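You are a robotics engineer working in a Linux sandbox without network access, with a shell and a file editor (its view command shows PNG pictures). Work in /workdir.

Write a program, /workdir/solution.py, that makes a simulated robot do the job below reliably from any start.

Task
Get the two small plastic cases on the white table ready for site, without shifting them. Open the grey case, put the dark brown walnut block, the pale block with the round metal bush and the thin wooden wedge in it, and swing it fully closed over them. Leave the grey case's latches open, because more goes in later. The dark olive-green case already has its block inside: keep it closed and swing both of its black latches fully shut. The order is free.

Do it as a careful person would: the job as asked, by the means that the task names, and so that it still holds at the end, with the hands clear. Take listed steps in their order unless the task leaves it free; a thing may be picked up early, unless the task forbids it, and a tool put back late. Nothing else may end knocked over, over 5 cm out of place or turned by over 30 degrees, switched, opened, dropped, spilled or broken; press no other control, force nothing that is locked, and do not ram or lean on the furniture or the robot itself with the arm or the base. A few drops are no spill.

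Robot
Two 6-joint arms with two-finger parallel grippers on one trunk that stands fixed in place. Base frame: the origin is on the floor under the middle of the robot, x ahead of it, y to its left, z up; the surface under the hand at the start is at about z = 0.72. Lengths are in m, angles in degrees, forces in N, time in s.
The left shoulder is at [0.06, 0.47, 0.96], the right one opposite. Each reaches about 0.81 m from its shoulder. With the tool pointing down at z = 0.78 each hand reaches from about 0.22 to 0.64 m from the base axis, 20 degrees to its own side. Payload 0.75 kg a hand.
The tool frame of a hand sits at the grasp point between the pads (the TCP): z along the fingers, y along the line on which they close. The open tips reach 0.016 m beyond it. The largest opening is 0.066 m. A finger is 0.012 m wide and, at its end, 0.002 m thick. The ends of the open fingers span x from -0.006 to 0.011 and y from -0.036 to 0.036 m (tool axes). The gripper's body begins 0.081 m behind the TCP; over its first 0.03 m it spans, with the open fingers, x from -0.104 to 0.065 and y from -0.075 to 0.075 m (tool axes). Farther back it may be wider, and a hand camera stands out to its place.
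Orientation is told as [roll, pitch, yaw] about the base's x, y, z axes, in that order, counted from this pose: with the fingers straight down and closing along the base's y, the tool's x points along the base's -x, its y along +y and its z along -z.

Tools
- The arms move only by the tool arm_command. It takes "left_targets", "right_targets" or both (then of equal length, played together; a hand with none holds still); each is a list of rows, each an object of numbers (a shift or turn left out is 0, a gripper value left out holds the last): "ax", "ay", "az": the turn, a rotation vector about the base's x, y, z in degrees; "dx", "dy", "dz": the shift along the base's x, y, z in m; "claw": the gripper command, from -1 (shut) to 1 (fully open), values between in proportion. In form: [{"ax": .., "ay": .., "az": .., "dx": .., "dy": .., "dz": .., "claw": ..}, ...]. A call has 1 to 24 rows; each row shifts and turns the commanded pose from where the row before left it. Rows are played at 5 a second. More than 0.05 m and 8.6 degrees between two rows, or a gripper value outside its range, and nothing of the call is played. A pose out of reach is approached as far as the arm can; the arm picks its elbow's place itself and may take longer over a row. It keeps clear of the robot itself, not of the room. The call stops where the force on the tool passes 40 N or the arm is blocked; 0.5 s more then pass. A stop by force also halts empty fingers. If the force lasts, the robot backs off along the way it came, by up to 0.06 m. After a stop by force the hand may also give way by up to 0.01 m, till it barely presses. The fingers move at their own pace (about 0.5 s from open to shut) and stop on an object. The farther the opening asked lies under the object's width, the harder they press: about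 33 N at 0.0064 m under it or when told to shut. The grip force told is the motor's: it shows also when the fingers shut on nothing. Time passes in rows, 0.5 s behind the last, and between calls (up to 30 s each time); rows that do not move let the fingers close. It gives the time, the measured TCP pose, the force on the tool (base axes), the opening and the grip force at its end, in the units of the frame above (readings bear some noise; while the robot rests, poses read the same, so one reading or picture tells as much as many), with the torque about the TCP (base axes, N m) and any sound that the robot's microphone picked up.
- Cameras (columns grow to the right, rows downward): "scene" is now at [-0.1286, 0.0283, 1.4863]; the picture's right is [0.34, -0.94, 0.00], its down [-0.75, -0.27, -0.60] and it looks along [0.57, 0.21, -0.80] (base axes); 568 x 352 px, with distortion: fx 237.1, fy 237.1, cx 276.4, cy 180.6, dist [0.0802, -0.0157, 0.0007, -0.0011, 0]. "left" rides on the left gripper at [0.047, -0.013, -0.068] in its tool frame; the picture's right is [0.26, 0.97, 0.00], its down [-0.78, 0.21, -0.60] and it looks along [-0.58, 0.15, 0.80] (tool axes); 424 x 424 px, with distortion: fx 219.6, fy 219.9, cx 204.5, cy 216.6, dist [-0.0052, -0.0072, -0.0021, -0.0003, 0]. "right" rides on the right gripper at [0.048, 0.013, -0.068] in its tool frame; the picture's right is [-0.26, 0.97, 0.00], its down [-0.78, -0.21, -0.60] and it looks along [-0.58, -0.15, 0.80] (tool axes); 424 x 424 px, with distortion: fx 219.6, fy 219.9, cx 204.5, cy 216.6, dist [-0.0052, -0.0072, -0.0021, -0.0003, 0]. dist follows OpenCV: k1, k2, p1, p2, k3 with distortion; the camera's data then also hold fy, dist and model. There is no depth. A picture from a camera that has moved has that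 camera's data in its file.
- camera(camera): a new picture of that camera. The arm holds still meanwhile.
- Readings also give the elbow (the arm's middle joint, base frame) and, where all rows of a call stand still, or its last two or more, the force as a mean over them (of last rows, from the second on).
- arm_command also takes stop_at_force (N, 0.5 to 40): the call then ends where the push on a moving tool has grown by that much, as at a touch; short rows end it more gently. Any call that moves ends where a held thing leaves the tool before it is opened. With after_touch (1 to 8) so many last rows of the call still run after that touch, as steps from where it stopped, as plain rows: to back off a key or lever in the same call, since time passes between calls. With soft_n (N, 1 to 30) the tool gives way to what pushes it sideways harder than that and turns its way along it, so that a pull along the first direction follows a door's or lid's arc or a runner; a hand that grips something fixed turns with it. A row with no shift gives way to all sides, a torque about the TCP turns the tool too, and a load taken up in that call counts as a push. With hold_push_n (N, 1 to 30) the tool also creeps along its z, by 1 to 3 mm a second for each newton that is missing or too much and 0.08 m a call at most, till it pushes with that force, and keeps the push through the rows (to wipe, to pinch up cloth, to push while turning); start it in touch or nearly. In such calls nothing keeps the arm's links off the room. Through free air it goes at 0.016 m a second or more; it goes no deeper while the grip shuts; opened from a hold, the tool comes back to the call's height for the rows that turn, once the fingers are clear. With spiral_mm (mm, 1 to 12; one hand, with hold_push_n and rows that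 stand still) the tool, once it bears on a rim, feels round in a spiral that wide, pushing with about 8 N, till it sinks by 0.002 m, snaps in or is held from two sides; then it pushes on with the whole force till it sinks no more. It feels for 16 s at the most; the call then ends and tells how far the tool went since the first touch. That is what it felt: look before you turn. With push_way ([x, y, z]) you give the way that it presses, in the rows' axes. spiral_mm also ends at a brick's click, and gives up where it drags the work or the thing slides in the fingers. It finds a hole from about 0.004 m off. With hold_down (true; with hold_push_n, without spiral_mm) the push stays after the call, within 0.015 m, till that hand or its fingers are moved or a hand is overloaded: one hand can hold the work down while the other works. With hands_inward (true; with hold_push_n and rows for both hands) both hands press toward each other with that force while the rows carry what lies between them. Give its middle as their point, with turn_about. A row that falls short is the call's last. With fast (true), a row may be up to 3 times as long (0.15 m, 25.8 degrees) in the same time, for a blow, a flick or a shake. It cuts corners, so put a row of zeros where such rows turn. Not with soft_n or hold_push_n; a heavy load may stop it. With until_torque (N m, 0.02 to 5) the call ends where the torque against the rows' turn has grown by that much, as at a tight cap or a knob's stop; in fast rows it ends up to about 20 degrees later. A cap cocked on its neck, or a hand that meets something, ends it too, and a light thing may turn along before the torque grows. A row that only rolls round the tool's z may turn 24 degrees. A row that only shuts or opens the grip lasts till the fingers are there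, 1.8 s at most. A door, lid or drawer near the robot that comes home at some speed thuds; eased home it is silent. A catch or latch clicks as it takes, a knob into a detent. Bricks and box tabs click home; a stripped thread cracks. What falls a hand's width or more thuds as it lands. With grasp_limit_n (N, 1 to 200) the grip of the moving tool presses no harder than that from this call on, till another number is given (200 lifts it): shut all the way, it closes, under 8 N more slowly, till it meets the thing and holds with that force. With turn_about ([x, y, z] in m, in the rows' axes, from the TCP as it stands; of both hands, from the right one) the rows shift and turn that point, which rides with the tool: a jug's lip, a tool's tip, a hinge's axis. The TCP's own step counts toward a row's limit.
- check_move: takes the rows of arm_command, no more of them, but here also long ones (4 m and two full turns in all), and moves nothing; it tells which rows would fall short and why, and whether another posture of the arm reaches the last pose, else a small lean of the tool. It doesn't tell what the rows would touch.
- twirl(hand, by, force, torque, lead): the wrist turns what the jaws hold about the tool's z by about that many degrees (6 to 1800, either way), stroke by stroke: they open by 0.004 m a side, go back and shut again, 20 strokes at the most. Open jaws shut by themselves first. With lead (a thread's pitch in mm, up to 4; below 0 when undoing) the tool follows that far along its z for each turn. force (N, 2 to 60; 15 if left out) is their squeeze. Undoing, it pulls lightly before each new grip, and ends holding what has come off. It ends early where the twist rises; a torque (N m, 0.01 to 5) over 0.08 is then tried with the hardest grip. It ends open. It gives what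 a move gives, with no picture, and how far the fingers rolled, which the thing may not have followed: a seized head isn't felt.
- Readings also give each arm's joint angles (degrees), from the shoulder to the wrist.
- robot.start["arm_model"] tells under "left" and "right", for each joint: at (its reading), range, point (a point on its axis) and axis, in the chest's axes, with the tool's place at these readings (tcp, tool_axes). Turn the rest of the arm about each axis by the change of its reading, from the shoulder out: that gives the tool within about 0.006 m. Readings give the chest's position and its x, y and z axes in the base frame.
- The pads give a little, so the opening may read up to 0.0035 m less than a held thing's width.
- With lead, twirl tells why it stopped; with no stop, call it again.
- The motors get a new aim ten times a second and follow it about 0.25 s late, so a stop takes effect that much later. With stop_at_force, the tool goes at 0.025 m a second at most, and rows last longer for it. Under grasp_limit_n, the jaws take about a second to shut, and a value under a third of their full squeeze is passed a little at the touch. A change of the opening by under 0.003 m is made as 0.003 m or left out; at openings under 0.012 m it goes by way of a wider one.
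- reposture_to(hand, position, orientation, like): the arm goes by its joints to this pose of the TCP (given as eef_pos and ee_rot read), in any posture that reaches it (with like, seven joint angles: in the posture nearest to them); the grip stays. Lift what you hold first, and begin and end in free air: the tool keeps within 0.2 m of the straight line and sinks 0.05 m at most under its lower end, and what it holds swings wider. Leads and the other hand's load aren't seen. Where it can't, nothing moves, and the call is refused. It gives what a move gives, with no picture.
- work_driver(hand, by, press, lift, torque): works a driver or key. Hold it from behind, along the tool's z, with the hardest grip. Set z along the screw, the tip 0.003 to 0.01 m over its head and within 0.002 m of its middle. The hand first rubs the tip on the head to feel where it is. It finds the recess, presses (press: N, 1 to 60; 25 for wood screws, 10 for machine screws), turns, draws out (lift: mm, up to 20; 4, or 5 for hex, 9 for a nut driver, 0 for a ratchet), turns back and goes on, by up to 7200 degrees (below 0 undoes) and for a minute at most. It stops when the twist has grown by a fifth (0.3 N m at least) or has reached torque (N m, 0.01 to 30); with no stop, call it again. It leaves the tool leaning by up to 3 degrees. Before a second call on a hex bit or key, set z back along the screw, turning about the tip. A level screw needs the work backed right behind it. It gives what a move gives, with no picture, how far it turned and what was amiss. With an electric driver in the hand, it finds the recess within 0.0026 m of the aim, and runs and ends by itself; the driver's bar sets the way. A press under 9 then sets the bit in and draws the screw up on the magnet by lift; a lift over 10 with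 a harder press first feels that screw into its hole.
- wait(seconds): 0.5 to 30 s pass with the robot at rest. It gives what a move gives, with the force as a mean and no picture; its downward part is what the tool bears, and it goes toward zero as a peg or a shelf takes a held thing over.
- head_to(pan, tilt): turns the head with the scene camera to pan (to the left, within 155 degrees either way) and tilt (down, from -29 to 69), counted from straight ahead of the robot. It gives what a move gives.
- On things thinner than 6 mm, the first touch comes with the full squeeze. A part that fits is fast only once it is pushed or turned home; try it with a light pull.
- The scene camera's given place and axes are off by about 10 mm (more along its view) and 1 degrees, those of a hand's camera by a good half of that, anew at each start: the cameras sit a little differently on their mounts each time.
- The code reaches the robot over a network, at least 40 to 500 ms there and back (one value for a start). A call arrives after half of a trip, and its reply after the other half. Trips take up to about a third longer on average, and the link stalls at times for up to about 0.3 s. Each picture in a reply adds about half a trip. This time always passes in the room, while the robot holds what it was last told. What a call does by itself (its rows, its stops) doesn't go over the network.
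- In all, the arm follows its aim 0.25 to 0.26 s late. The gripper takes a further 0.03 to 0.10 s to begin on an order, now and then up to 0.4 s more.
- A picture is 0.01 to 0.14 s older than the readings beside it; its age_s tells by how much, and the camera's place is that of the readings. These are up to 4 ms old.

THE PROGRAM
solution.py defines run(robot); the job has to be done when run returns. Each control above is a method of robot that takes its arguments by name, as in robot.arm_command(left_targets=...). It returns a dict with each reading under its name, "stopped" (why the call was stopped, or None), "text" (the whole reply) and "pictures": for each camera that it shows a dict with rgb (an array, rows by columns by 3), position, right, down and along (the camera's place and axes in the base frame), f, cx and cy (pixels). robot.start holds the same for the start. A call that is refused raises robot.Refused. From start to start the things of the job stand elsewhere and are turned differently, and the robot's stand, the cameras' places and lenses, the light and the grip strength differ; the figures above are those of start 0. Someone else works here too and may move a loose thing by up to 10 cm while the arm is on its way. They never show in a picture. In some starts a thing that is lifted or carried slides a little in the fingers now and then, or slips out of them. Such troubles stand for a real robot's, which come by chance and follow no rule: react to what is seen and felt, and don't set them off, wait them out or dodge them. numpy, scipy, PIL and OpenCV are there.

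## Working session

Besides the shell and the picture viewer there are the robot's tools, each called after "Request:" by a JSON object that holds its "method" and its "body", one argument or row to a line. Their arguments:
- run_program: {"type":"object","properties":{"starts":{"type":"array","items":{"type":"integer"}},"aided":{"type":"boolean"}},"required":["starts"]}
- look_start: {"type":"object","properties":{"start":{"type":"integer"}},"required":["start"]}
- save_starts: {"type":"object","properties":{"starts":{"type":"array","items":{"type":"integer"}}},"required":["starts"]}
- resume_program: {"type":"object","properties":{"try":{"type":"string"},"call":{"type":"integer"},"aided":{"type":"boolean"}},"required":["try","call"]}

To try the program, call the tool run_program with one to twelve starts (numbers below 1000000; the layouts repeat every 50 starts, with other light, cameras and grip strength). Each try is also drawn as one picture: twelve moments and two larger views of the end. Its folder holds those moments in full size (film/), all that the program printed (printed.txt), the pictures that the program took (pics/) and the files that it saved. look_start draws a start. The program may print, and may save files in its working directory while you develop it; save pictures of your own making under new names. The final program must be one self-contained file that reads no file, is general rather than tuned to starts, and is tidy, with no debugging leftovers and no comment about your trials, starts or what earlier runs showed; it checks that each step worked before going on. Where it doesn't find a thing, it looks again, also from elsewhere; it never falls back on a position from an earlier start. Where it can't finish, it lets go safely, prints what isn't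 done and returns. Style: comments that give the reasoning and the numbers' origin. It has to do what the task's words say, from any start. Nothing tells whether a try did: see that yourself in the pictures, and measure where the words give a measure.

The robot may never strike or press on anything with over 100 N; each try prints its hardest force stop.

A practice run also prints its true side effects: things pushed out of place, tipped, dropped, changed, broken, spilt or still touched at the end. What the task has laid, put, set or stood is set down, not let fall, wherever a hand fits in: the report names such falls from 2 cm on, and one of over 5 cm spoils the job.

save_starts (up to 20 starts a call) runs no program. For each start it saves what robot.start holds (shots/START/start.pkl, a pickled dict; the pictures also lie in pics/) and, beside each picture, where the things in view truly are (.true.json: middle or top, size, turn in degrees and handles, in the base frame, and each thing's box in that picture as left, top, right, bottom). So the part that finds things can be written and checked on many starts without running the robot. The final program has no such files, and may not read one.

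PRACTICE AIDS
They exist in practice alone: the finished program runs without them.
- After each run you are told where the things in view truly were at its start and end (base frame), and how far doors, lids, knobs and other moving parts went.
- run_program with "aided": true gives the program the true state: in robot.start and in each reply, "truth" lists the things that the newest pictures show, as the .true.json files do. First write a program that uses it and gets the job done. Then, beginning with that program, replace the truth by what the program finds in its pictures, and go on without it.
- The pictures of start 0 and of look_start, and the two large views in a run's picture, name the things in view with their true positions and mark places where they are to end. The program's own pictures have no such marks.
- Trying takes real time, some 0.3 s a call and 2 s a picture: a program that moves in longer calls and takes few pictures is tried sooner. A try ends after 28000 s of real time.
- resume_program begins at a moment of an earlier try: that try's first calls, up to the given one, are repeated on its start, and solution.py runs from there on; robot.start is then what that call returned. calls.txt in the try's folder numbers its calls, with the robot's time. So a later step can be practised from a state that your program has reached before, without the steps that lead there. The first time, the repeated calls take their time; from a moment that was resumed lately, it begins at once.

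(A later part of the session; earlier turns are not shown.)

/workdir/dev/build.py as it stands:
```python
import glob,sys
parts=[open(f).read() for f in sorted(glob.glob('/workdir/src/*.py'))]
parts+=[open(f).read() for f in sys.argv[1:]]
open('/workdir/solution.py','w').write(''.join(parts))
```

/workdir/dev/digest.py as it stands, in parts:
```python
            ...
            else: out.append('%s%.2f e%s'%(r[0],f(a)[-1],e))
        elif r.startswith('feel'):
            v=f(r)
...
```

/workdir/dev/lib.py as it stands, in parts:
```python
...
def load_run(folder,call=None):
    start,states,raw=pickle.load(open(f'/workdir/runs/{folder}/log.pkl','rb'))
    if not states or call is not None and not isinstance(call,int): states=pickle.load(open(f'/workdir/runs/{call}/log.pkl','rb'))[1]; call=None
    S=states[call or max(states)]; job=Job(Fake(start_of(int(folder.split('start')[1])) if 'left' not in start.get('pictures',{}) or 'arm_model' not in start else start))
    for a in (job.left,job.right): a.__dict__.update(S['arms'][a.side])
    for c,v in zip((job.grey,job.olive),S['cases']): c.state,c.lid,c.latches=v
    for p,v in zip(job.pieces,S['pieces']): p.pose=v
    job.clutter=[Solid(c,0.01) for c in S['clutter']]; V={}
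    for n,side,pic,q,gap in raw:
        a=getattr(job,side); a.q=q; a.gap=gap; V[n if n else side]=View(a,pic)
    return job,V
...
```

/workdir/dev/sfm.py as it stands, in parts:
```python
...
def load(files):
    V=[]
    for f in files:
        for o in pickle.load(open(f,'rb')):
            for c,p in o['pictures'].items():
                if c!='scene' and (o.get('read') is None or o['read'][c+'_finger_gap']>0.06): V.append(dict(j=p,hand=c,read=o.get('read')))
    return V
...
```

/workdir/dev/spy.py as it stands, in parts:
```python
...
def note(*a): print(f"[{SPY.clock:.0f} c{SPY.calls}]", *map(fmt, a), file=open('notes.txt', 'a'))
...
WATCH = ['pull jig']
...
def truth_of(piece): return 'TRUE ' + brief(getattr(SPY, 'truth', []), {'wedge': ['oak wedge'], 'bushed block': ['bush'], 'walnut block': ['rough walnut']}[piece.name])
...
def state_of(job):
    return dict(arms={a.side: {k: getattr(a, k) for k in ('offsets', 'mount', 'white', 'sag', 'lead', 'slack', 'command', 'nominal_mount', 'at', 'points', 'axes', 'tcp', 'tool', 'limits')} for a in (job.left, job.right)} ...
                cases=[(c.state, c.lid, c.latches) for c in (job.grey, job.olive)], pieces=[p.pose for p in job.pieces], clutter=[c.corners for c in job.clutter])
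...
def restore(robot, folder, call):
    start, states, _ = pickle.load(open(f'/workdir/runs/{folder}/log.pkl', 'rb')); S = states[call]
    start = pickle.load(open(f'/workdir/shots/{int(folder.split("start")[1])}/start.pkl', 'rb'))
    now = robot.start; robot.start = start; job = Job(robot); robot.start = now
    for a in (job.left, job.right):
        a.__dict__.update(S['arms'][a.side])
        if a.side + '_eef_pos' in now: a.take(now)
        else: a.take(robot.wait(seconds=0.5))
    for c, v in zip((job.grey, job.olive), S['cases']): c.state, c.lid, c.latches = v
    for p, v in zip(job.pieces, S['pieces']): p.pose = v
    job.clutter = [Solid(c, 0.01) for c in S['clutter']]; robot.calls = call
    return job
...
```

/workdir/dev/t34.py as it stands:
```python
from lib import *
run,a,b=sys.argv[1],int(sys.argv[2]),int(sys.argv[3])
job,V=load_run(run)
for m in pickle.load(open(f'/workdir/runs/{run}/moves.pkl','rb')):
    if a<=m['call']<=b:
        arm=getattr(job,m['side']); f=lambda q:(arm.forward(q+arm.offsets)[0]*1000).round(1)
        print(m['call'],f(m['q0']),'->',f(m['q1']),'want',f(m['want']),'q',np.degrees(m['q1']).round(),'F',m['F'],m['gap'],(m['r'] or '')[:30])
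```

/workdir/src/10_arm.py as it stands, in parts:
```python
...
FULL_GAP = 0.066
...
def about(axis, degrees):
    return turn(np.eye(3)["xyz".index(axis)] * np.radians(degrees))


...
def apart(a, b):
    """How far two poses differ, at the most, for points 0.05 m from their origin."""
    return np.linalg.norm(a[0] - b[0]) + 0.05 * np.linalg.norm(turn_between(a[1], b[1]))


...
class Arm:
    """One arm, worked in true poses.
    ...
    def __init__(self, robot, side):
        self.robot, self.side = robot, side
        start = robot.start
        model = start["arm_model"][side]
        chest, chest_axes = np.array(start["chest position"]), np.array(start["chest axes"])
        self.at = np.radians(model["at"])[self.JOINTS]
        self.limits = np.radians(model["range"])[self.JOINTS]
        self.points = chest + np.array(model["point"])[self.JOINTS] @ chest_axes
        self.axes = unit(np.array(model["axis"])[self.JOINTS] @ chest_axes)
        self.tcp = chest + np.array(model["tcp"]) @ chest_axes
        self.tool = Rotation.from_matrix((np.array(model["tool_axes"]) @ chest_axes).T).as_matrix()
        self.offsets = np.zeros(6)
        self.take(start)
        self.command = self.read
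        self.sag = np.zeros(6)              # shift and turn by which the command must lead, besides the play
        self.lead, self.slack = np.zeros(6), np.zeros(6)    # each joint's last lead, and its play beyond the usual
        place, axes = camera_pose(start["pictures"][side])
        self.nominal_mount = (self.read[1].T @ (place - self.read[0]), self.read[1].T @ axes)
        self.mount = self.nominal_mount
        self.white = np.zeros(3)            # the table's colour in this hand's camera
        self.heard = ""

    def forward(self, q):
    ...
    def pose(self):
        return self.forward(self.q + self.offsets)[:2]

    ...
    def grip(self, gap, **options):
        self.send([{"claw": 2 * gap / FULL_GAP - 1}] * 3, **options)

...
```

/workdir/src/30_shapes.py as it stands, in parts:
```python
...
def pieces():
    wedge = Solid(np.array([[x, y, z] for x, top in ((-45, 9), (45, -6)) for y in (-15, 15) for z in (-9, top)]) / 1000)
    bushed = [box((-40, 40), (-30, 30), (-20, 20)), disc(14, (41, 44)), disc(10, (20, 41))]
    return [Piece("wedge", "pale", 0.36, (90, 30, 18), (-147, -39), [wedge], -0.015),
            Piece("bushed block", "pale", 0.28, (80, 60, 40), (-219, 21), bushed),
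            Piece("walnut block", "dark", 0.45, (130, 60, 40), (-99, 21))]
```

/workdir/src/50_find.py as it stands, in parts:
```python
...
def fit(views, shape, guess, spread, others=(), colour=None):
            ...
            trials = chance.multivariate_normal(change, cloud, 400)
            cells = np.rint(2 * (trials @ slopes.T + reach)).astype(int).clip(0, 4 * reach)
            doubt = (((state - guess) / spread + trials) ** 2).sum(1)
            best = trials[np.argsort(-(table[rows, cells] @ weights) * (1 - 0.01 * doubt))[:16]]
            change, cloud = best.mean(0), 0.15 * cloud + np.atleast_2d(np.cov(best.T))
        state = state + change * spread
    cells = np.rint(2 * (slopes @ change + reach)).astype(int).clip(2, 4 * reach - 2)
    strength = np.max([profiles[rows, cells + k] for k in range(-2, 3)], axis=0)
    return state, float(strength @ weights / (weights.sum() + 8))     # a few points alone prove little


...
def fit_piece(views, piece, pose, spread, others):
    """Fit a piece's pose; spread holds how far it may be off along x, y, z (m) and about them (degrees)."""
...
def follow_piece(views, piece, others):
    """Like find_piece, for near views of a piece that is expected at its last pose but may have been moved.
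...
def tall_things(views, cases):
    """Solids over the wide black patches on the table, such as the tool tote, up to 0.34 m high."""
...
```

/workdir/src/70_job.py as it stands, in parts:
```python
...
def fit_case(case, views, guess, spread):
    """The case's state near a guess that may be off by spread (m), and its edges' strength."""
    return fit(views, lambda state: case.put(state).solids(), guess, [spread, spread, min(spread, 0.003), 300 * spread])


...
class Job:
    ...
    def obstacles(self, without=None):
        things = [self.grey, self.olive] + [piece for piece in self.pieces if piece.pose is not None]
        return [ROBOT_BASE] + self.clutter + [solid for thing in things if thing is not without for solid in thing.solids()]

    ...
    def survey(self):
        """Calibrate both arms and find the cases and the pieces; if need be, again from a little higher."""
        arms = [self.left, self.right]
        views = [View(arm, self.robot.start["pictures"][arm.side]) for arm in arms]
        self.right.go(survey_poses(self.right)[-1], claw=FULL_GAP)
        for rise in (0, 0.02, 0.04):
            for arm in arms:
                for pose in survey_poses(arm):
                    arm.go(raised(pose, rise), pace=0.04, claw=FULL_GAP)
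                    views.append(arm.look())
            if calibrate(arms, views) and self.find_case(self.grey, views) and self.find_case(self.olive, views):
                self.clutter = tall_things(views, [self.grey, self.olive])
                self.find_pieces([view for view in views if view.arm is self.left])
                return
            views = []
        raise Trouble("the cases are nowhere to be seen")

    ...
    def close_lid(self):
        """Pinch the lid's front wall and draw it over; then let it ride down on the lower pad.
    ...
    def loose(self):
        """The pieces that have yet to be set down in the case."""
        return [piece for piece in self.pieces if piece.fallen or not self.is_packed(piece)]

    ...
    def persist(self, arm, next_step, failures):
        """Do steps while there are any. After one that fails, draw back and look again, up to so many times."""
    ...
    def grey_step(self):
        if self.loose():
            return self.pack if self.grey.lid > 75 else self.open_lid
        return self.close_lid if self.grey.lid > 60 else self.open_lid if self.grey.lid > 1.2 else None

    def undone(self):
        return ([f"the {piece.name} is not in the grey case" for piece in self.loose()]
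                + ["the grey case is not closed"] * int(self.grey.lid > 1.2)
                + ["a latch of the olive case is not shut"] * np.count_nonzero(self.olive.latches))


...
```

```bash
cd /workdir; python3 dev/digest.py 030
```

```text
== 030_start13
   cal 0.94 0.59 0.54 w0.72 e2 b0.46 e1 w0.60 e1 rf 3/0.47 L14 rf 1/0.49 L10 rf 3/0.56 lid 81.8/0.54 
   c92 wedge c1 r8 s0 n0.51 e4 n0.50 e3 h0.61 e3 h0.56 e2 SLID[1.2, -0.2, 0.6, -5.6] s0.66 e3 
   c116 bushed c4 r8 s8 n0.47 e1 n0.38 e1 h0.38 e2 h0.43 e2 s0.52 e1 
   c141 walnut c0 r22 s0 n0.69 e3 n0.70 e4 h0.46 e3 h0.58 e4 s0.61 e4 lid 82.0/0.56 pinch 0.0177 19:3 18:2 18:3 18:3 lid 0.1/0.54
== 030_start14
   cal 0.92 0.58 0.56 w0.71 e5 b0.47 e5 w0.58 e4 rf 4/0.52 L14 rf 2/0.50 L10 rf 3/0.55 lid 82.4/0.53 
   c96 wedge c1 r8 s0 n0.52 e2 n0.50 e2 h0.53 e3 h0.60 e6 SLID[-0.3, -0.2, 0.3, 4.4] s0.58 e6 
   c122 bushed c2 r8 s8 n0.40 e4 n0.41 e5 h0.31 e5 h0.42 e5 s0.57 e6 
   c147 walnut c2 r28 s0 n0.68 e6 n0.66 e6 h0.64 e6 h0.60 e5 s0.61 e4 lid 81.4/0.51 pinch 0.0177 18:4 18:3 18:2 19:3 lid 0.3/0.52
== 030_start15
   cal 0.93 0.61 0.59 w0.78 e2 b0.47 e3 w0.61 e3 rf 3/0.54 L10 rf 2/0.57 L10 rf 1/0.60 lid 82.1/0.51 
   c100 wedge c0 r15 s0 n0.52 e3 n0.54 e3 h0.57 e4 h0.56 e4 s0.67 e4 
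   c126 bushed c0 r9 s16 n0.37 e3 n0.40 e3 h0.38 e4 h0.36 e4 s0.52 e3 
   c153 walnut c0 r16 s0 n0.70 e2 n0.67 e2 h0.63 e4 h0.59 e3 s0.59 e3 lid 83.5/0.54 pinch 0.0167 17:3 17:2 18:2 19:4 lid 0.2/0.52
== 030_start16
   cal 0.94 0.57 0.57 w0.74 e3 b0.43 e3 w0.54 e2 rf 3/0.54 L14 rf 2/0.55 L10 rf 3/0.52 lid 82.0/0.55 
   c93 wedge c1 r9 s0 n0.46 e1 n0.43 e1 h0.51 e1 h0.54 e4 s0.62 e4 
   c123 bushed c1 r8 s8 n0.39 e4 n0.37 e4 h0.31 e4 h0.37 e4 s0.43 e4 
   c150 walnut c0 r23 s0 n0.67 e3 n0.68 e3 h0.61 e3 h0.55 e4 feel[2.4, -0.4, 5.8] s0.56 e4 lid 82.3/0.50 pinch 0.0175 17:1 17:1 18:1 19:1 lid 0.1/0.55
== 030_start17
   cal 0.92 0.59 0.56 w0.72 e9 b0.44 e9 w0.55 e7 rf 5/0.51 L10 rf 1/0.51 L10 rf 2/0.56 lid 82.4/0.54 
   c97 wedge c0 r19 s0 n0.49 e7 n0.47 e8 h0.57 e8 h0.60 e8 s0.62 e9 
   c125 bushed c0 r30 s0 n0.37 e8 n0.38 e8 h0.38 e8 h0.39 e7 s0.45 e7 
   c152 walnut c1 r30 s0 n0.72 e9 n0.73 e9 h0.54 e8 h0.60 e8 SLID[-0.6, -0.3, 5.8, -1.8] s0.63 e8 lid 82.7/0.58 pinch 0.0175 17:3 18:3 18:3 18:4 lid -0.1/0.55
== 030_start18
   cal 0.94 0.57 0.59 w0.73 e4 b0.43 e2 w0.50 e1 rf 3/0.54 L14 rf 2/0.56 L14 rf 1/0.52 lid 82.4/0.56 
   c91 wedge c0 r9 s0 n0.44 e2 n0.48 e2 h0.51 e2 h0.59 e3 s0.62 e3 
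   c116 bushed c4 r20 s8 n0.41 e2 n0.37 e2 h0.41 e3 h0.37 e3 s0.47 e3 
   c141 walnut c0 r30 s0 n0.41 e2 
   !! c144 TROUBLE the walnut block doesn't show where it was lid 83.2/0.74 0.49 w0.64 e3 
   c163 walnut c0 r8 s8 n0.65 e3 n0.66 e3 h0.64 e4 h0.55 e4 SLID[-1.3, -0.1, 4.8, 1.0] s0.51 e5 lid 82.1/0.49 pinch 0.0167 17:4 18:4 18:3 19:4 lid -0.4/0.48
== 030_start19
   cal 0.94 0.61 0.56 w0.72 e4 b0.47 e3 w0.61 e3 rf 6/0.51 L14 rf 0/0.51 L14 rf 5/0.57 lid 82.3/0.57 
   c94 wedge c0 r11 s0 n0.50 e1 n0.51 e2 h0.51 e2 h0.60 e1 SLID[-1.9, -0.0, 2.8, 7.7] s0.68 e1 
   c125 bushed c4 r25 s8 n0.41 e2 n0.40 e1 h0.43 e2 h0.38 e2 s0.51 e2 
   c154 walnut c0 r27 s0 n0.71 e4 n0.71 e4 h0.66 e3 h0.59 e1 s0.59 e2 lid 81.7/0.60 pinch 0.0178 18:3 18:4 18:4 18:4 lid 0.0/0.58
== 030_start20
   cal 0.90 0.52 0.53 w0.63 e3 b0.39 e2 w0.46 e2 rf 3/0.45 L10 rf 1/0.46 L10 rf 3/0.51 lid 82.3/0.45 
   c95 wedge c0 r19 s0 n0.41 e4 n0.39 e3 h0.41 e3 h0.51 e4 s0.51 e3 
   c119 walnut c0 r9 s0 n0.67 e3 n0.68 e4 h0.56 e3 h0.50 e3 s0.48 e2 
   c144 bushed c4 r17 s8 n0.33 e3 n0.36 e4 h0.40 e6 h0.33 e4 s0.46 e3 lid 82.7/0.50 pinch 0.0165 17:3 17:3 17:2 19:3 lid 0.2/0.49
```

```bash
cd /workdir && grep -h "mark\|grey case\|olive case \[0\|set \|lid \[" runs/030_start15/notes.txt | cut -c1-170 | tail -12; sed -n 2,6p runs/030_start17/notes.txt | cut -c1-150; python3 dev/t34.py 030_start15 186 212 | cut -c1-170
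```

```text
[110 c75] mark hinge l -0.0 | hingec [579 -90 776] -90.0 0 | pull  l -0.0 | pull c [569 205 757] -90.0 0
[120 c82] refit grey case [-0.4 -0.9 -0.5 -0.2] 0.6
[151 c100] lid [82.1 -0.   1.1 -1. ] 0.51
[151 c100] mark pull  l 81.8 | pull c [569 205 757] -89.0 0 | hinge l -0.0
[191 c126] set [578.4 171.6 738. ] yaw 0.6 tilt 0.0 [0.  1.6 1.6] 0.67 TRUE oak wedge [580 174 736] 0.0 1
[191 c126] mark pull c [570 205 758] -89.0 1 | pull  l 82.7 | hinge l -0.0 | hingec [579 -90 776] -90.0 0
[242 c153] set [511.9 230.4 748.4] yaw -179.7 tilt 0.0 [0. 1. 1.] 0.52 TRUE bushelock [513 233 747] 0.0 0 | brassbush 0.0
[242 c153] mark pull c [570 204 757] -89.0 0 | pull  l 82.8 | hinge l -0.0 | hingec [579 -90 776] -90.0 0
[285 c178] set [631.7 231.2 748.3] yaw 0.3 tilt 0.0 [-0.2  0.8  0.8] 0.59 TRUE roughlock [633 233 746] 0.0 0
[285 c178] mark pull c [570 204 758] -90.0 0 | pull  l 82.8 | hinge l -0.0
[298 c184] lid [83.5 -0.  -0.7  0.2] 0.54
[343 c209] lid [ 0.2 -6.   2.8  0.2] 0.52
[41 c35] grey case [0.6767 0.2138 0.7913 0.924 ] 0.59
[41 c35] olive case [ 0.6894 -0.084   0.8296  0.433 ] 0.56
[41 c35] walnut block [447.2 415.3 738.1] yaw 94.6 tilt 0.0 0.72 TRUE roughlock [454 409 740] 95.0 0
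[41 c35] bushed block [306.5 375.2 737. ] yaw 109.0 tilt 0.0 0.44 TRUE bushelock [313 370 740] -71.0 0 | brassbush 0.0
[41 c35] wedge [294.9  94.  726. ] yaw 90.8 tilt 0.0 0.55 TRUE oak wedge [300  90 729] 90.0 0
186 [ 673.2  200.  1079.7] -> [ 673.6  198.4 1082. ] want [ 673.1  199.6 1084.3] q [  35.   32.   75. -108.   34.   18.] F [ 0.4 -2.  -7.9] 0.0399 
187 [ 673.6  198.4 1082. ] -> [ 673.6  200.  1086.3] want [ 673.1  199.6 1084.3] q [  34.   31.   75. -109.   34.   19.] F [11.  -5.6 -4.1] 0.0399 
188 [ 673.6  200.  1086.3] -> [ 673.2  199.6 1083.6] want [ 673.1  199.6 1084.3] q [  34.   32.   75. -108.   34.   19.] F [4.6 0.7 4.9] 0.0399 
189 [ 673.2  199.6 1083.6] -> [ 702.9  200.5 1077.5] want [ 703.   199.9 1081.7] q [  33.   37.   66. -104.   31.   13.] F [-22.1  11.6  -1.4] 0.0399 
191 [ 704.2  200.2 1080.6] -> [ 672.   199.6 1077.1] want [ 670.2  199.6 1074.4] q [  35.   32.   76. -111.   35.   21.] F [ 22.8 -13.3   1. ] 0.0167 
192 [ 672.   199.6 1077.1] -> [ 638.9  199.1 1067.2] want [ 638.5  199.4 1064.9] q [  37.   27.   85. -114.   38.   27.] F [ 20.5 -12.3   0.4] 0.0171 
193 [ 638.9  199.1 1067.2] -> [ 609.3  199.  1054. ] want [ 608.2  199.2 1051.5] q [  39.   25.   93. -117.   42.   32.] F [ 20.3 -13.4   0.1] 0.0175 
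194 [ 609.3  199.  1054. ] -> [ 578.9  199.3 1038.6] want [ 579.7  199.  1034.7] q [  42.   22.  101. -120.   46.   38.] F [ 17.8 -14.1  -1.3] 0.0186 
195 [ 578.9  199.3 1038.6] -> [ 567.9  200.2 1034.7] want [ 568.7  199.  1028.1] q [  42.   20.  103. -117.   45.   35.] F [ 16.1 -13.1  -8.7] 0.0251 
196 [ 567.9  200.2 1034.7] -> [ 559.2  199.8 1027.6] want [ 559.7  198.9 1022.5] q [  43.   18.  103. -108.   42.   28.] F [ 3.4 -2.1 -9.8] 0.0334 
197 [ 559.2  199.8 1027.6] -> [ 547.4  197.5 1014.4] want [ 549.7  198.9 1014.2] q [ 43.  17. 102. -92.  37.  14.] F [ -3.1   0.8 -10. ] 0.0456 
198 [ 547.4  197.5 1014.4] -> [ 541.6  198.6 1004.5] want [ 542.3  198.8 1004.3] q [ 43.  16.  99. -76.  36.   0.] F [ -0.9   1.2 -10.5] 0.0585 
199 [ 541.6  198.6 1004.5] -> [528.4 198.4 986.4] want [528.4 198.8 983.7] q [ 43.  16. 101. -70.  36.  -4.] F [ 6.6 -5.3  0.5] 0.0657 
200 [528.4 198.4 986.4] -> [492.6 200.6 942. ] want [493.6 198.6 936.3] q [ 46.  16. 110. -81.  36.  13.] F [ 2.7 -2.7  5.8] 0.0657 
201 [492.6 200.6 942. ] -> [474.4 199.5 881.5] want [475.4 198.5 880.1] q [ 49.  22. 116. -95.  36.  32.] F [ 2.  -4.4  4.3] 0.0657 
202 [474.4 199.5 881.5] -> [469.8 199.  850.6] want [470.7 198.5 850.9] q [  49.   26.  117. -102.   37.   40.] F [ 4.3 -3.1  4.5] 0.0657 
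203 [469.8 199.  850.6] -> [468.6 199.2 835.4] want [469.6 198.5 836.1] q [  49.   28.  117. -104.   37.   43.] F [0.9 1.8 4.3] 0.0657 
204 [468.6 199.2 835.4] -> [459.8 199.3 833.2] want [458.9 198.5 835.7] q [  50.   28.  118. -104.   38.   45.] F [ 12.3 -11.5 -11.3] 0.0657 
205 [459.8 199.3 833.2] -> [452.2 197.4 835.3] want [450.9 198.4 835.7] q [  51.   27.  119. -103.   39.   45.] F [ 10.1  -9.9 -11.4] 0.0657 
206 [452.2 197.4 835.3] -> [443.5 198.7 837.6] want [443.  198.3 835.7] q [  52.   26.  121. -103.   40.   45.] F [  8.2 -10.7 -12.1] 0.0657 
207 [443.5 198.7 837.6] -> [432.  199.  836.9] want [431.9 198.2 835.7] q [  54.   26.  123. -103.   40.   47.] F [  9.  -10.5  -9.6] 0.0657 
208 [432.  199.  836.9] -> [391.1 197.9 866.1] want [391.1 198.8 865.6] q [ 60.  18. 128. -95.  43.  43.] F [  8.1 -11.2  -9.4] 0.0657 
210 [391.1 197.9 866.1] -> [ 301.8  358.3 1025.1] want [ 300.  360. 1020.] q [ 23. -13. 111.   0.  87.  19.] F [13.  -6.9  3. ] 0.0657 
```

```bash
cd /workdir && cat > dev/e8.py <<'EOF'
def main(robot):
    job = restore(robot, '030_start15', 178); arm = job.left
    WATCH[:] = ['pull jig']
    go = Arm.go
    def logged(self, *poses, **kw):
        go(self, *poses, **kw)
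        T = {t['name']: t for t in robot.camera(camera='scene')['truth']}
        L = T.get('pull jig case lid', {}); C = T.get('pull jig case', {})
        note('go', (self.pose[0]*1000).round(1), ((self.pose[0]-poses[-1][0])*1000).round(1), self.gap, L.get('now'), L.get('pivot'), C.get('centre'), C.get('tilt'), C.get('yaw'))
    Arm.go = logged
    job.close_lid()
EOF
python3 dev/build.py dev/spy.py dev/e8.py; sed -n 176,180p runs/030_start15/calls.txt | cut -c1-100
```

```text
176 284.2 s arm_command
177 285.4 s arm_command
178 285.5 s camera
179 291.2 s arm_command
180 295.4 s arm_command
```

Request:
{"method": "resume_program", "body": {
  "try": "030_start15",
  "call": 178,
  "aided": true
}}

```text
start 15: the program ran to its end; ended at 344 s after 59 calls; force stops 0; side effects: none; picture: runs/031_start15/film.png
truly, at the start (base frame, m): rough walnut block middle [0.435, 0.406, 0.74], turned 171.0 degrees; bushed block middle [0.355, 0.269, 0.741], turned 178.0 degrees; left latch middle [0.424, -0.02, 0.804], turned to 70.0 degrees (shut 0.0, open 70.0); right latch middle [0.424, -0.161, 0.804], turned to 70.0 degrees (shut 0.0, open 70.0); oak wedge middle [0.35, 0.09, 0.729], turned 90.0 degrees; right latch middle [0.415, 0.133, 0.765], turned to 70.0 degrees (shut 0.0, open 70.0); brass bush middle [0.354, 0.269, 0.765], slid to 0.0 (shut 0.0, open 0.016); left latch middle [0.414, 0.274, 0.765], turned to 69.8 degrees (shut 0.0, open 70.0); hinge jig case lid middle [0.598, -0.09, 0.854], turned to -0.0 degrees (shut 0.0, open 105.0); pull jig case lid middle [0.588, 0.205, 0.815], turned to -0.0 degrees (shut 0.0, open 105.0); shop rag middle [0.518, 0.151, 0.721], its own corners [[0.663, 0.04, 0.721], [0.622, 0.295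, 0.721], [0.382, 0.26, 0.721], [0.423, 0.004, 0.721]], 100% lying open; hinge jig case middle [0.579, -0.09, 0.776], turned -90.0 degrees; pull jig case middle [0.569, 0.205, 0.757], turned -90.0 degrees; nut driver middle [0.385, 0.579, 0.853], turned 90.0 degrees
truly, at the end (base frame, m): left latch middle [0.451, -0.02, 0.825], turned to 0.1 degrees (shut 0.0, open 70.0); right latch middle [0.451, -0.161, 0.824], turned to 0.0 degrees (shut 0.0, open 70.0); right latch middle [0.414, 0.134, 0.765], turned to 70.0 degrees (shut 0.0, open 70.0); left latch middle [0.414, 0.274, 0.766], turned to 68.8 degrees (shut 0.0, open 70.0); shop rag middle [0.518, 0.151, 0.721], its own corners [[0.663, 0.04, 0.721], [0.622, 0.295, 0.721], [0.382, 0.26, 0.721], [0.423, 0.004, 0.721]], 100% lying open; pull jig case lid middle [0.587, 0.204, 0.815], turned to -0.0 degrees (shut 0.0, open 105.0); pull jig case middle [0.568, 0.204, 0.757], turned -90.0 degrees; hinge jig case lid middle [0.598, -0.09, 0.854], turned to -0.0 degrees (shut 0.0, open 105.0); hinge jig case middle [0.579, -0.09, 0.776], turned -90.0 degrees; battery pack middle [0.762, 0.26, 0.758], turned 90.0 degrees
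truly, parts that move: left latch turns from 0 (shut) to 70 (open) degrees: 70 at the start, 0.1 to 70 on the way, 0.1 at the end; right latch turns from 0 (shut) to 70 (open) degrees: 70 at the start, 0 to 70 on the way, 0 at the end; right latch turns from 0 (shut) to 70 (open) degrees: 70 at the start, 70 to 70 on the way, 70 at the end; brass bush slides from 0 (shut) to 16 (open) mm: 0 at the start, 0 to 0 on the way, 0 at the end; left latch turns from 0 (shut) to 70 (open) degrees: 69.8 at the start, 68.4 to 69.8 on the way, 68.8 at the end; hinge jig case lid turns from 0 (shut) to 105 (open) degrees: -0 at the start, -0 to -0 on the way, -0 at the end; pull jig case lid turns from 0 (shut) to 105 (open) degrees: -0 at the start, -0 to 82.9 on the way, -0 at the end; right latch turns from 0 (shut) to 70 (open) degrees: 70 at the start, 70 to 70 on the way, 70 at the end
cpu 1
```

```bash
cd /workdir && grep -v pull runs/031_start15/notes.txt | cut -c1-150
```

```text
[295 c181] go [ 603.2  198.3 1093. ] [ 6.5 -1.4  3.7] 0.0399 82.8 [0.734, 0.205, 0.794] [0.57, 0.204, 0.758] 0 -90.0
[297 c184] go [ 650.1  198.8 1075.9] [-1.4 -1.3 -8.7] 0.0399 82.8 [0.734, 0.205, 0.794] [0.57, 0.204, 0.758] 0 -90.0
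[298 c186] go [ 652.5  199.4 1086.2] [ 1.  -0.7  1.7] 0.0399 82.8 [0.734, 0.205, 0.794] [0.57, 0.204, 0.758] 0 -90.0
[298 c187] lid [83.5 -0.  -0.7  0.3] 0.55
[300 c189] go [ 672.8  200.8 1081.7] [-0.4  1.2 -2.7] 0.0399 82.8 [0.734, 0.205, 0.794] [0.57, 0.204, 0.758] 0 -90.0
[301 c191] go [ 674.1  199.7 1082.9] [ 0.8  0.  -1.5] 0.0399 82.8 [0.734, 0.205, 0.794] [0.57, 0.204, 0.758] 0 -90.0
[302 c193] go [ 672.8  198.6 1086.7] [-0.4 -1.   2.3] 0.0399 82.8 [0.734, 0.205, 0.794] [0.57, 0.204, 0.758] 0 -90.0
[303 c195] go [ 673.5  200.1 1085.9] [0.2 0.4 1.5] 0.0399 82.8 [0.734, 0.205, 0.794] [0.57, 0.204, 0.758] 0 -90.0
[304 c197] go [ 673.8  199.9 1084.6] [0.5 0.2 0.2] 0.0399 82.8 [0.734, 0.205, 0.794] [0.57, 0.204, 0.758] 0 -90.0
[306 c199] go [ 702.7  201.3 1080. ] [-0.5  1.4 -1.8] 0.0399 82.8 [0.734, 0.205, 0.794] [0.57, 0.204, 0.758] 0 -90.0
[309 c200] pinch 0.0163
[311 c202] go [ 671.9  200.  1076.9] [1.6 0.4 2.4] 0.0167 76.4 [0.733, 0.204, 0.794] [0.57, 0.204, 0.757] 0 -90.0
[313 c204] go [ 639.6  200.1 1067.6] [0.9 0.6 2.6] 0.0175 69.5 [0.733, 0.205, 0.794] [0.57, 0.204, 0.757] 0 -90.0
[315 c206] go [ 608.7  199.7 1054.1] [0.4 0.4 2.5] 0.0175 62.6 [0.733, 0.205, 0.795] [0.57, 0.204, 0.757] 0 -90.0
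[317 c208] go [ 579.3  200.  1037.5] [-0.4  0.9  2.7] 0.019 55.7 [0.733, 0.205, 0.795] [0.57, 0.204, 0.757] 0 -90.0
[319 c210] go [ 568.1  199.7 1032.3] [-0.7  0.8  4.1] 0.0255 52.8 [0.733, 0.204, 0.795] [0.569, 0.204, 0.757] 0 -90.0
[320 c212] go [ 558.   198.7 1026.6] [-1.6 -0.3  4. ] 0.0334 49.8 [0.733, 0.204, 0.794] [0.569, 0.204, 0.757] 0 -90.0
[322 c214] go [ 549.3  198.2 1016.1] [-0.3 -0.7  1.9] 0.0448 45.6 [0.733, 0.204, 0.794] [0.569, 0.204, 0.758] 0 -90.0
[324 c216] go [ 541.3  199.7 1004.8] [-0.9  0.9  0.4] 0.0578 41.4 [0.733, 0.204, 0.794] [0.569, 0.204, 0.758] 0 -90.0
[326 c218] go [528.  200.  984.1] [-0.4  1.2  0.4] 0.0657 35.5 [0.733, 0.205, 0.794] [0.569, 0.204, 0.757] 0 -90.0
[329 c220] go [491.5 200.  942.7] [-2.1  1.4  6.3] 0.0657 24.5 [0.732, 0.205, 0.795] [0.569, 0.204, 0.758] 0 -90.0
[332 c222] go [474.2 198.3 880.1] [-1.2 -0.3 -0.1] 0.0661 11.4 [0.732, 0.204, 0.794] [0.569, 0.204, 0.757] 0 -90.0
[334 c224] go [470.3 198.8 850.8] [-0.5  0.3 -0. ] 0.0661 5.4 [0.733, 0.204, 0.794] [0.569, 0.204, 0.757] 0 -90.0
[335 c226] go [468.9 199.2 836.2] [-0.7  0.6  0.1] 0.0661 2.4 [0.733, 0.204, 0.794] [0.569, 0.204, 0.757] 0 -90.0
[337 c228] go [460.1 199.7 833.3] [ 1.1  1.2 -2.4] 0.0661 1.1 [0.732, 0.205, 0.794] [0.569, 0.204, 0.757] 0 -90.0
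[339 c230] go [451.2 198.6 835.2] [ 0.3  0.3 -0.5] 0.0661 0.3 [0.732, 0.204, 0.794] [0.569, 0.204, 0.757] 0 -90.0
[340 c232] go [443.  197.6 837.9] [ 0.  -0.7  2.2] 0.0657 -0.0 [0.732, 0.204, 0.794] [0.568, 0.204, 0.757] 0 -90.0
[342 c234] go [432.1 199.1 836.7] [0.2 0.9 1. ] 0.0657 -0.0 [0.732, 0.204, 0.794] [0.568, 0.204, 0.757] 0 -90.0
[344 c236] go [392.1 198.4 866.6] [ 0.8 -0.5  1.1] 0.0657 -0.0 [0.732, 0.204, 0.794] [0.568, 0.204, 0.757] 0 -90.0
[344 c237] lid [-0.  -0.2  0.  -0.1] 0.64
```

```bash
cd /workdir && cat > dev/t38.py <<'EOF'
exec(open('/workdir/dev/lib.py').read())
import re
def note(*a): pass
rng=np.random.default_rng(0)
for d in sorted(glob.glob('/workdir/runs/02[39]_start*')+glob.glob('/workdir/runs/030_start*'))[int(sys.argv[1])::2]:
    f=d.split('/')[-1]; states=pickle.load(open(d+'/log.pkl','rb'))[1]; marks=sorted(states); N=open(d+'/notes.txt').read()
    job,V=load_run(f,marks[0]); sv=[v for k,v in V.items() if isinstance(k,str) or k<=marks[0]]
    q={a.side:np.mean([fit_case(c,[v for v in sv if v.arm is a],c.state,0.002)[1] for c in ([job.grey] if a is job.left else [job.olive])]) for a in (job.left,job.right)}
    out=[f[4:],'q %.2f %.2f'%(q['left'],q['right'])]
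    for m in re.finditer(r'c(\d+)\] refit (\w+)',N):
        c=int(m[1]); case=getattr(job,m[2]); ks=[k for k in V if not isinstance(k,str) and k<=c][-2:]; vs=[V[k] for k in ks]
        if m[2]=='olive' and 'ol' in ' '.join(out): continue
        st,t=fit_case(case,vs,case.state,0.003); fs=[]
        for _ in range(8):
            g=st+np.r_[about('z',rng.uniform(0,360))@[rng.uniform(0.015,0.04),0,0],rng.normal()*2]; s2,t2=fit_case(case,vs,g,0.003)
            if np.linalg.norm(s2[:3]-st[:3])>0.006: fs.append(t2)
        out.append('%s %.2f/%.2f'%(m[2][:2],t,max(fs)))
    for m in re.finditer(r'c(\d+)\] pack (\w+)',N):
        c=int(m[1]); job,V=load_run(f,c); p=[p for p in job.pieces if p.name.startswith(m[2])][0]; ks=[k for k in V if not isinstance(k,str) and k>c][:2]; T=[];F=[]
        for k in ks:
            t,pose=follow_piece([V[k]],p,job.obstacles(p)); T.append(t)
            if not t: continue
            for _ in range(14):
                g=(pose[0]+about('z',rng.uniform(0,360))@[rng.uniform(0.02,0.08),0,0],about('z',rng.normal()*15)@pose[1]); t2,p2=fit_piece([V[k]],p,g,[0.005,0.005,0.002,0,0,3],job.obstacles(p))
                if apart(p2,pose)>0.012: F.append(t2)
        out.append('%s %.2f/%.2f'%(m[2][:3],min(T),max(F)))
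    print(*out,flush=True)
EOF
python3 dev/t38.py 0 > dev/a.txt & python3 dev/t38.py 1 > dev/b.txt; wait; cat dev/a.txt dev/b.txt | sort -k3
```

```text
start20 q 0.54 0.53 ol 0.45/0.43 gr 0.51/0.33 wed 0.39/0.20 wal 0.67/0.47 bus 0.33/0.16
start8 q 0.56 0.55 ol 0.50/0.38 gr 0.52/0.47 wed 0.42/0.26 bus 0.35/0.19 wal 0.64/0.36 wal 0.72/0.52
start9 q 0.56 0.58 ol 0.52/0.37 gr 0.54/0.35 wed 0.47/0.22 bus 0.33/0.22 wal 0.66/0.48
start3 q 0.57 0.57 ol 0.51/0.38 gr 0.52/0.32 wed 0.42/0.26 bus 0.36/0.13 wal 0.65/0.42
start11 q 0.58 0.58 ol 0.53/0.35 gr 0.49/0.44 wed 0.40/0.25 bus 0.35/0.08 wal 0.70/0.39
start2 q 0.58 0.59 ol 0.54/0.50 gr 0.54/0.31 wed 0.42/0.31 wed 0.49/0.28 bus 0.34/0.11 wal 0.62/0.45
start7 q 0.59 0.53 ol 0.46/0.38 gr 0.57/0.39 wed 0.47/0.33 bus 0.39/0.15 wal 0.69/0.51
start16 q 0.59 0.58 ol 0.54/0.42 gr 0.52/0.36 wed 0.44/0.27 bus 0.37/0.18 wal 0.67/0.43
start18 q 0.59 0.60 ol 0.54/0.50 gr 0.52/0.38 wed 0.44/0.27 bus 0.37/0.19 wal 0.41/0.24 wal 0.65/0.38
start4 q 0.60 0.57 ol 0.51/0.37 gr 0.53/0.49 wed 0.45/0.38 bus 0.34/0.21 wal 0.64/0.44
start14 q 0.60 0.58 ol 0.52/0.35 gr 0.55/0.31 wed 0.50/0.27 bus 0.40/0.22 wal 0.66/0.44
start12 q 0.60 0.59 ol 0.53/0.43 gr 0.55/0.38 wed 0.41/0.23 bus 0.38/0.18 wal 0.70/0.45
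start13 q 0.62 0.54 ol 0.47/0.41 gr 0.56/0.40 wed 0.50/0.35 bus 0.38/0.21 wal 0.69/0.55
start1 q 0.62 0.56 ol 0.49/0.40 gr 0.57/0.35 wed 0.49/0.38 bus 0.39/0.17 wal 0.73/0.41
start6 q 0.62 0.57 ol 0.49/0.36 gr 0.56/0.38 bus 0.35/0.24 wed 0.50/0.30 wal 0.69/0.45
start17 q 0.62 0.57 ol 0.51/0.38 gr 0.56/0.40 wed 0.46/0.24 bus 0.37/0.16 wal 0.72/0.46
start5 q 0.62 0.58 ol 0.54/0.48 gr 0.58/0.40 wed 0.48/0.39 bus 0.35/0.15 wal 0.71/0.48
start19 q 0.63 0.56 ol 0.51/0.47 gr 0.57/0.51 wed 0.50/0.24 bus 0.39/0.16 wal 0.71/0.48
start6 q 0.63 0.57 ol 0.50/0.46 gr 0.56/0.36 bus 0.39/0.15 bus 0.41/0.23 bus 0.35/0.23 wed 0.48/0.26 wal 0.67/0.50
start15 q 0.63 0.59 ol 0.54/0.44 gr 0.60/0.38 wed 0.52/0.28 bus 0.37/0.24 wal 0.68/0.43
```

```bash
cd /workdir && python3 - <<'EOF'
def edit(p, *pairs):
    s=open(p).read()
    for a,b in pairs:
        assert s.count(a)==1,(s.count(a),a); s=s.replace(a,b)
    open(p,'w').write(s)
edit('src/10_arm.py',('''        self.heard = ""
''','''        self.clarity = 0.9                  # how strongly edges show in it, against a good camera
        self.heard = ""
'''))
edit('src/50_find.py',('''    return state, float(strength @ weights / (weights.sum() + 8))     # a few points alone prove little
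''','''    return state, strength @ weights / (weights.sum() + 8) / views[0].arm.clarity      # a few points alone prove little
'''))
edit('src/70_job.py',('''                self.clutter = tall_things(''','''                for arm, case in zip(arms, (self.grey, self.olive)):
                    arm.clarity *= fit_case(case, [view for view in views if view.arm is arm], case.state, 0.002)[1] / 0.6
                self.clutter = tall_things('''))
edit('src/30_shapes.py',('"pale", 0.36,','"pale", 0.35,'),('"pale", 0.28,','"pale", 0.27,'))
edit('dev/spy.py',("'white', 'sag'","'white', 'clarity', 'sag'"),("        a.__dict__.update(S['arms'][a.side])\n","        a.clarity = 1.0; a.__dict__.update(S['arms'][a.side])\n"))
edit('dev/lib.py',("    for a in (job.left,job.right): a.__dict__.update(S['arms'][a.side])","    for a in (job.left,job.right): a.clarity=1.0; a.__dict__.update(S['arms'][a.side])"))
EOF
cat > dev/drop.py <<'EOF'
def install_drops(job, seed, count, where=None):
    """Dev only: let pieces go at random points of the carry."""
    rng, S = np.random.default_rng(seed), dict(left=count, phase=None, n=0)
    pick, move = Job.pick, Arm.move
    def picked(self, piece, grasp):
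        pick(self, piece, grasp); S['n'] = 0; S['piece'] = piece
        S['phase'] = (rng.uniform(*where) if where else rng.uniform(0, 2)) if S['left'] and (not piece.fallen or rng.random() < 0.3) else None
    def moved_(self, *poses, **kw):
        ph = S['phase']
        if ph is not None:
            d = poses[-1][0] - self.pose[0]
            if ph < 1 and d[2] > 0.05: poses = [(self.pose[0] + d * (0.5 + 0.5 * ph), poses[-1][1])]
            elif ph >= 1 and np.hypot(*d[:2]) > 0.04: poses = poses[:max(1, int(round(len(poses) * (ph - 1))))]
            else: return move(self, *poses, **kw)
            S['phase'] = None; S['left'] -= 1
            move(self, *poses, **kw); self.grip(min(self.gap + 0.012, FULL_GAP)); self.grip(0)
            SPY.camera(camera='scene'); note('DROP', S['piece'].name, round(ph, 2), self.pose[0].round(3), truth_of(S['piece']))
            return 'the held thing left the tool'
        return move(self, *poses, **kw)
    Job.pick, Arm.move = picked, moved_
def main(robot):
    job = Job(robot); job.survey(); seed = int(robot.start['left_eef_pos'][0] * 1e4)
    install_drops(job, seed, 4)
    job.persist(job.left, lambda: job.grey_step() if job.loose() else None, 7); print(job.undone())
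EOF
python3 - <<'EOF'
s=open('/workdir/dev/digest.py').read()
s=s.replace("        elif r.startswith('feel'):","        elif r.startswith('DROP'): out.append('\\n   '+re.sub(r' +',' ',r)[:120])\n        elif r.startswith('feel'):")
open('/workdir/dev/digest.py','w').write(s)
EOF
python3 dev/build.py dev/spy.py dev/drop.py
```

```text
(no output)
```

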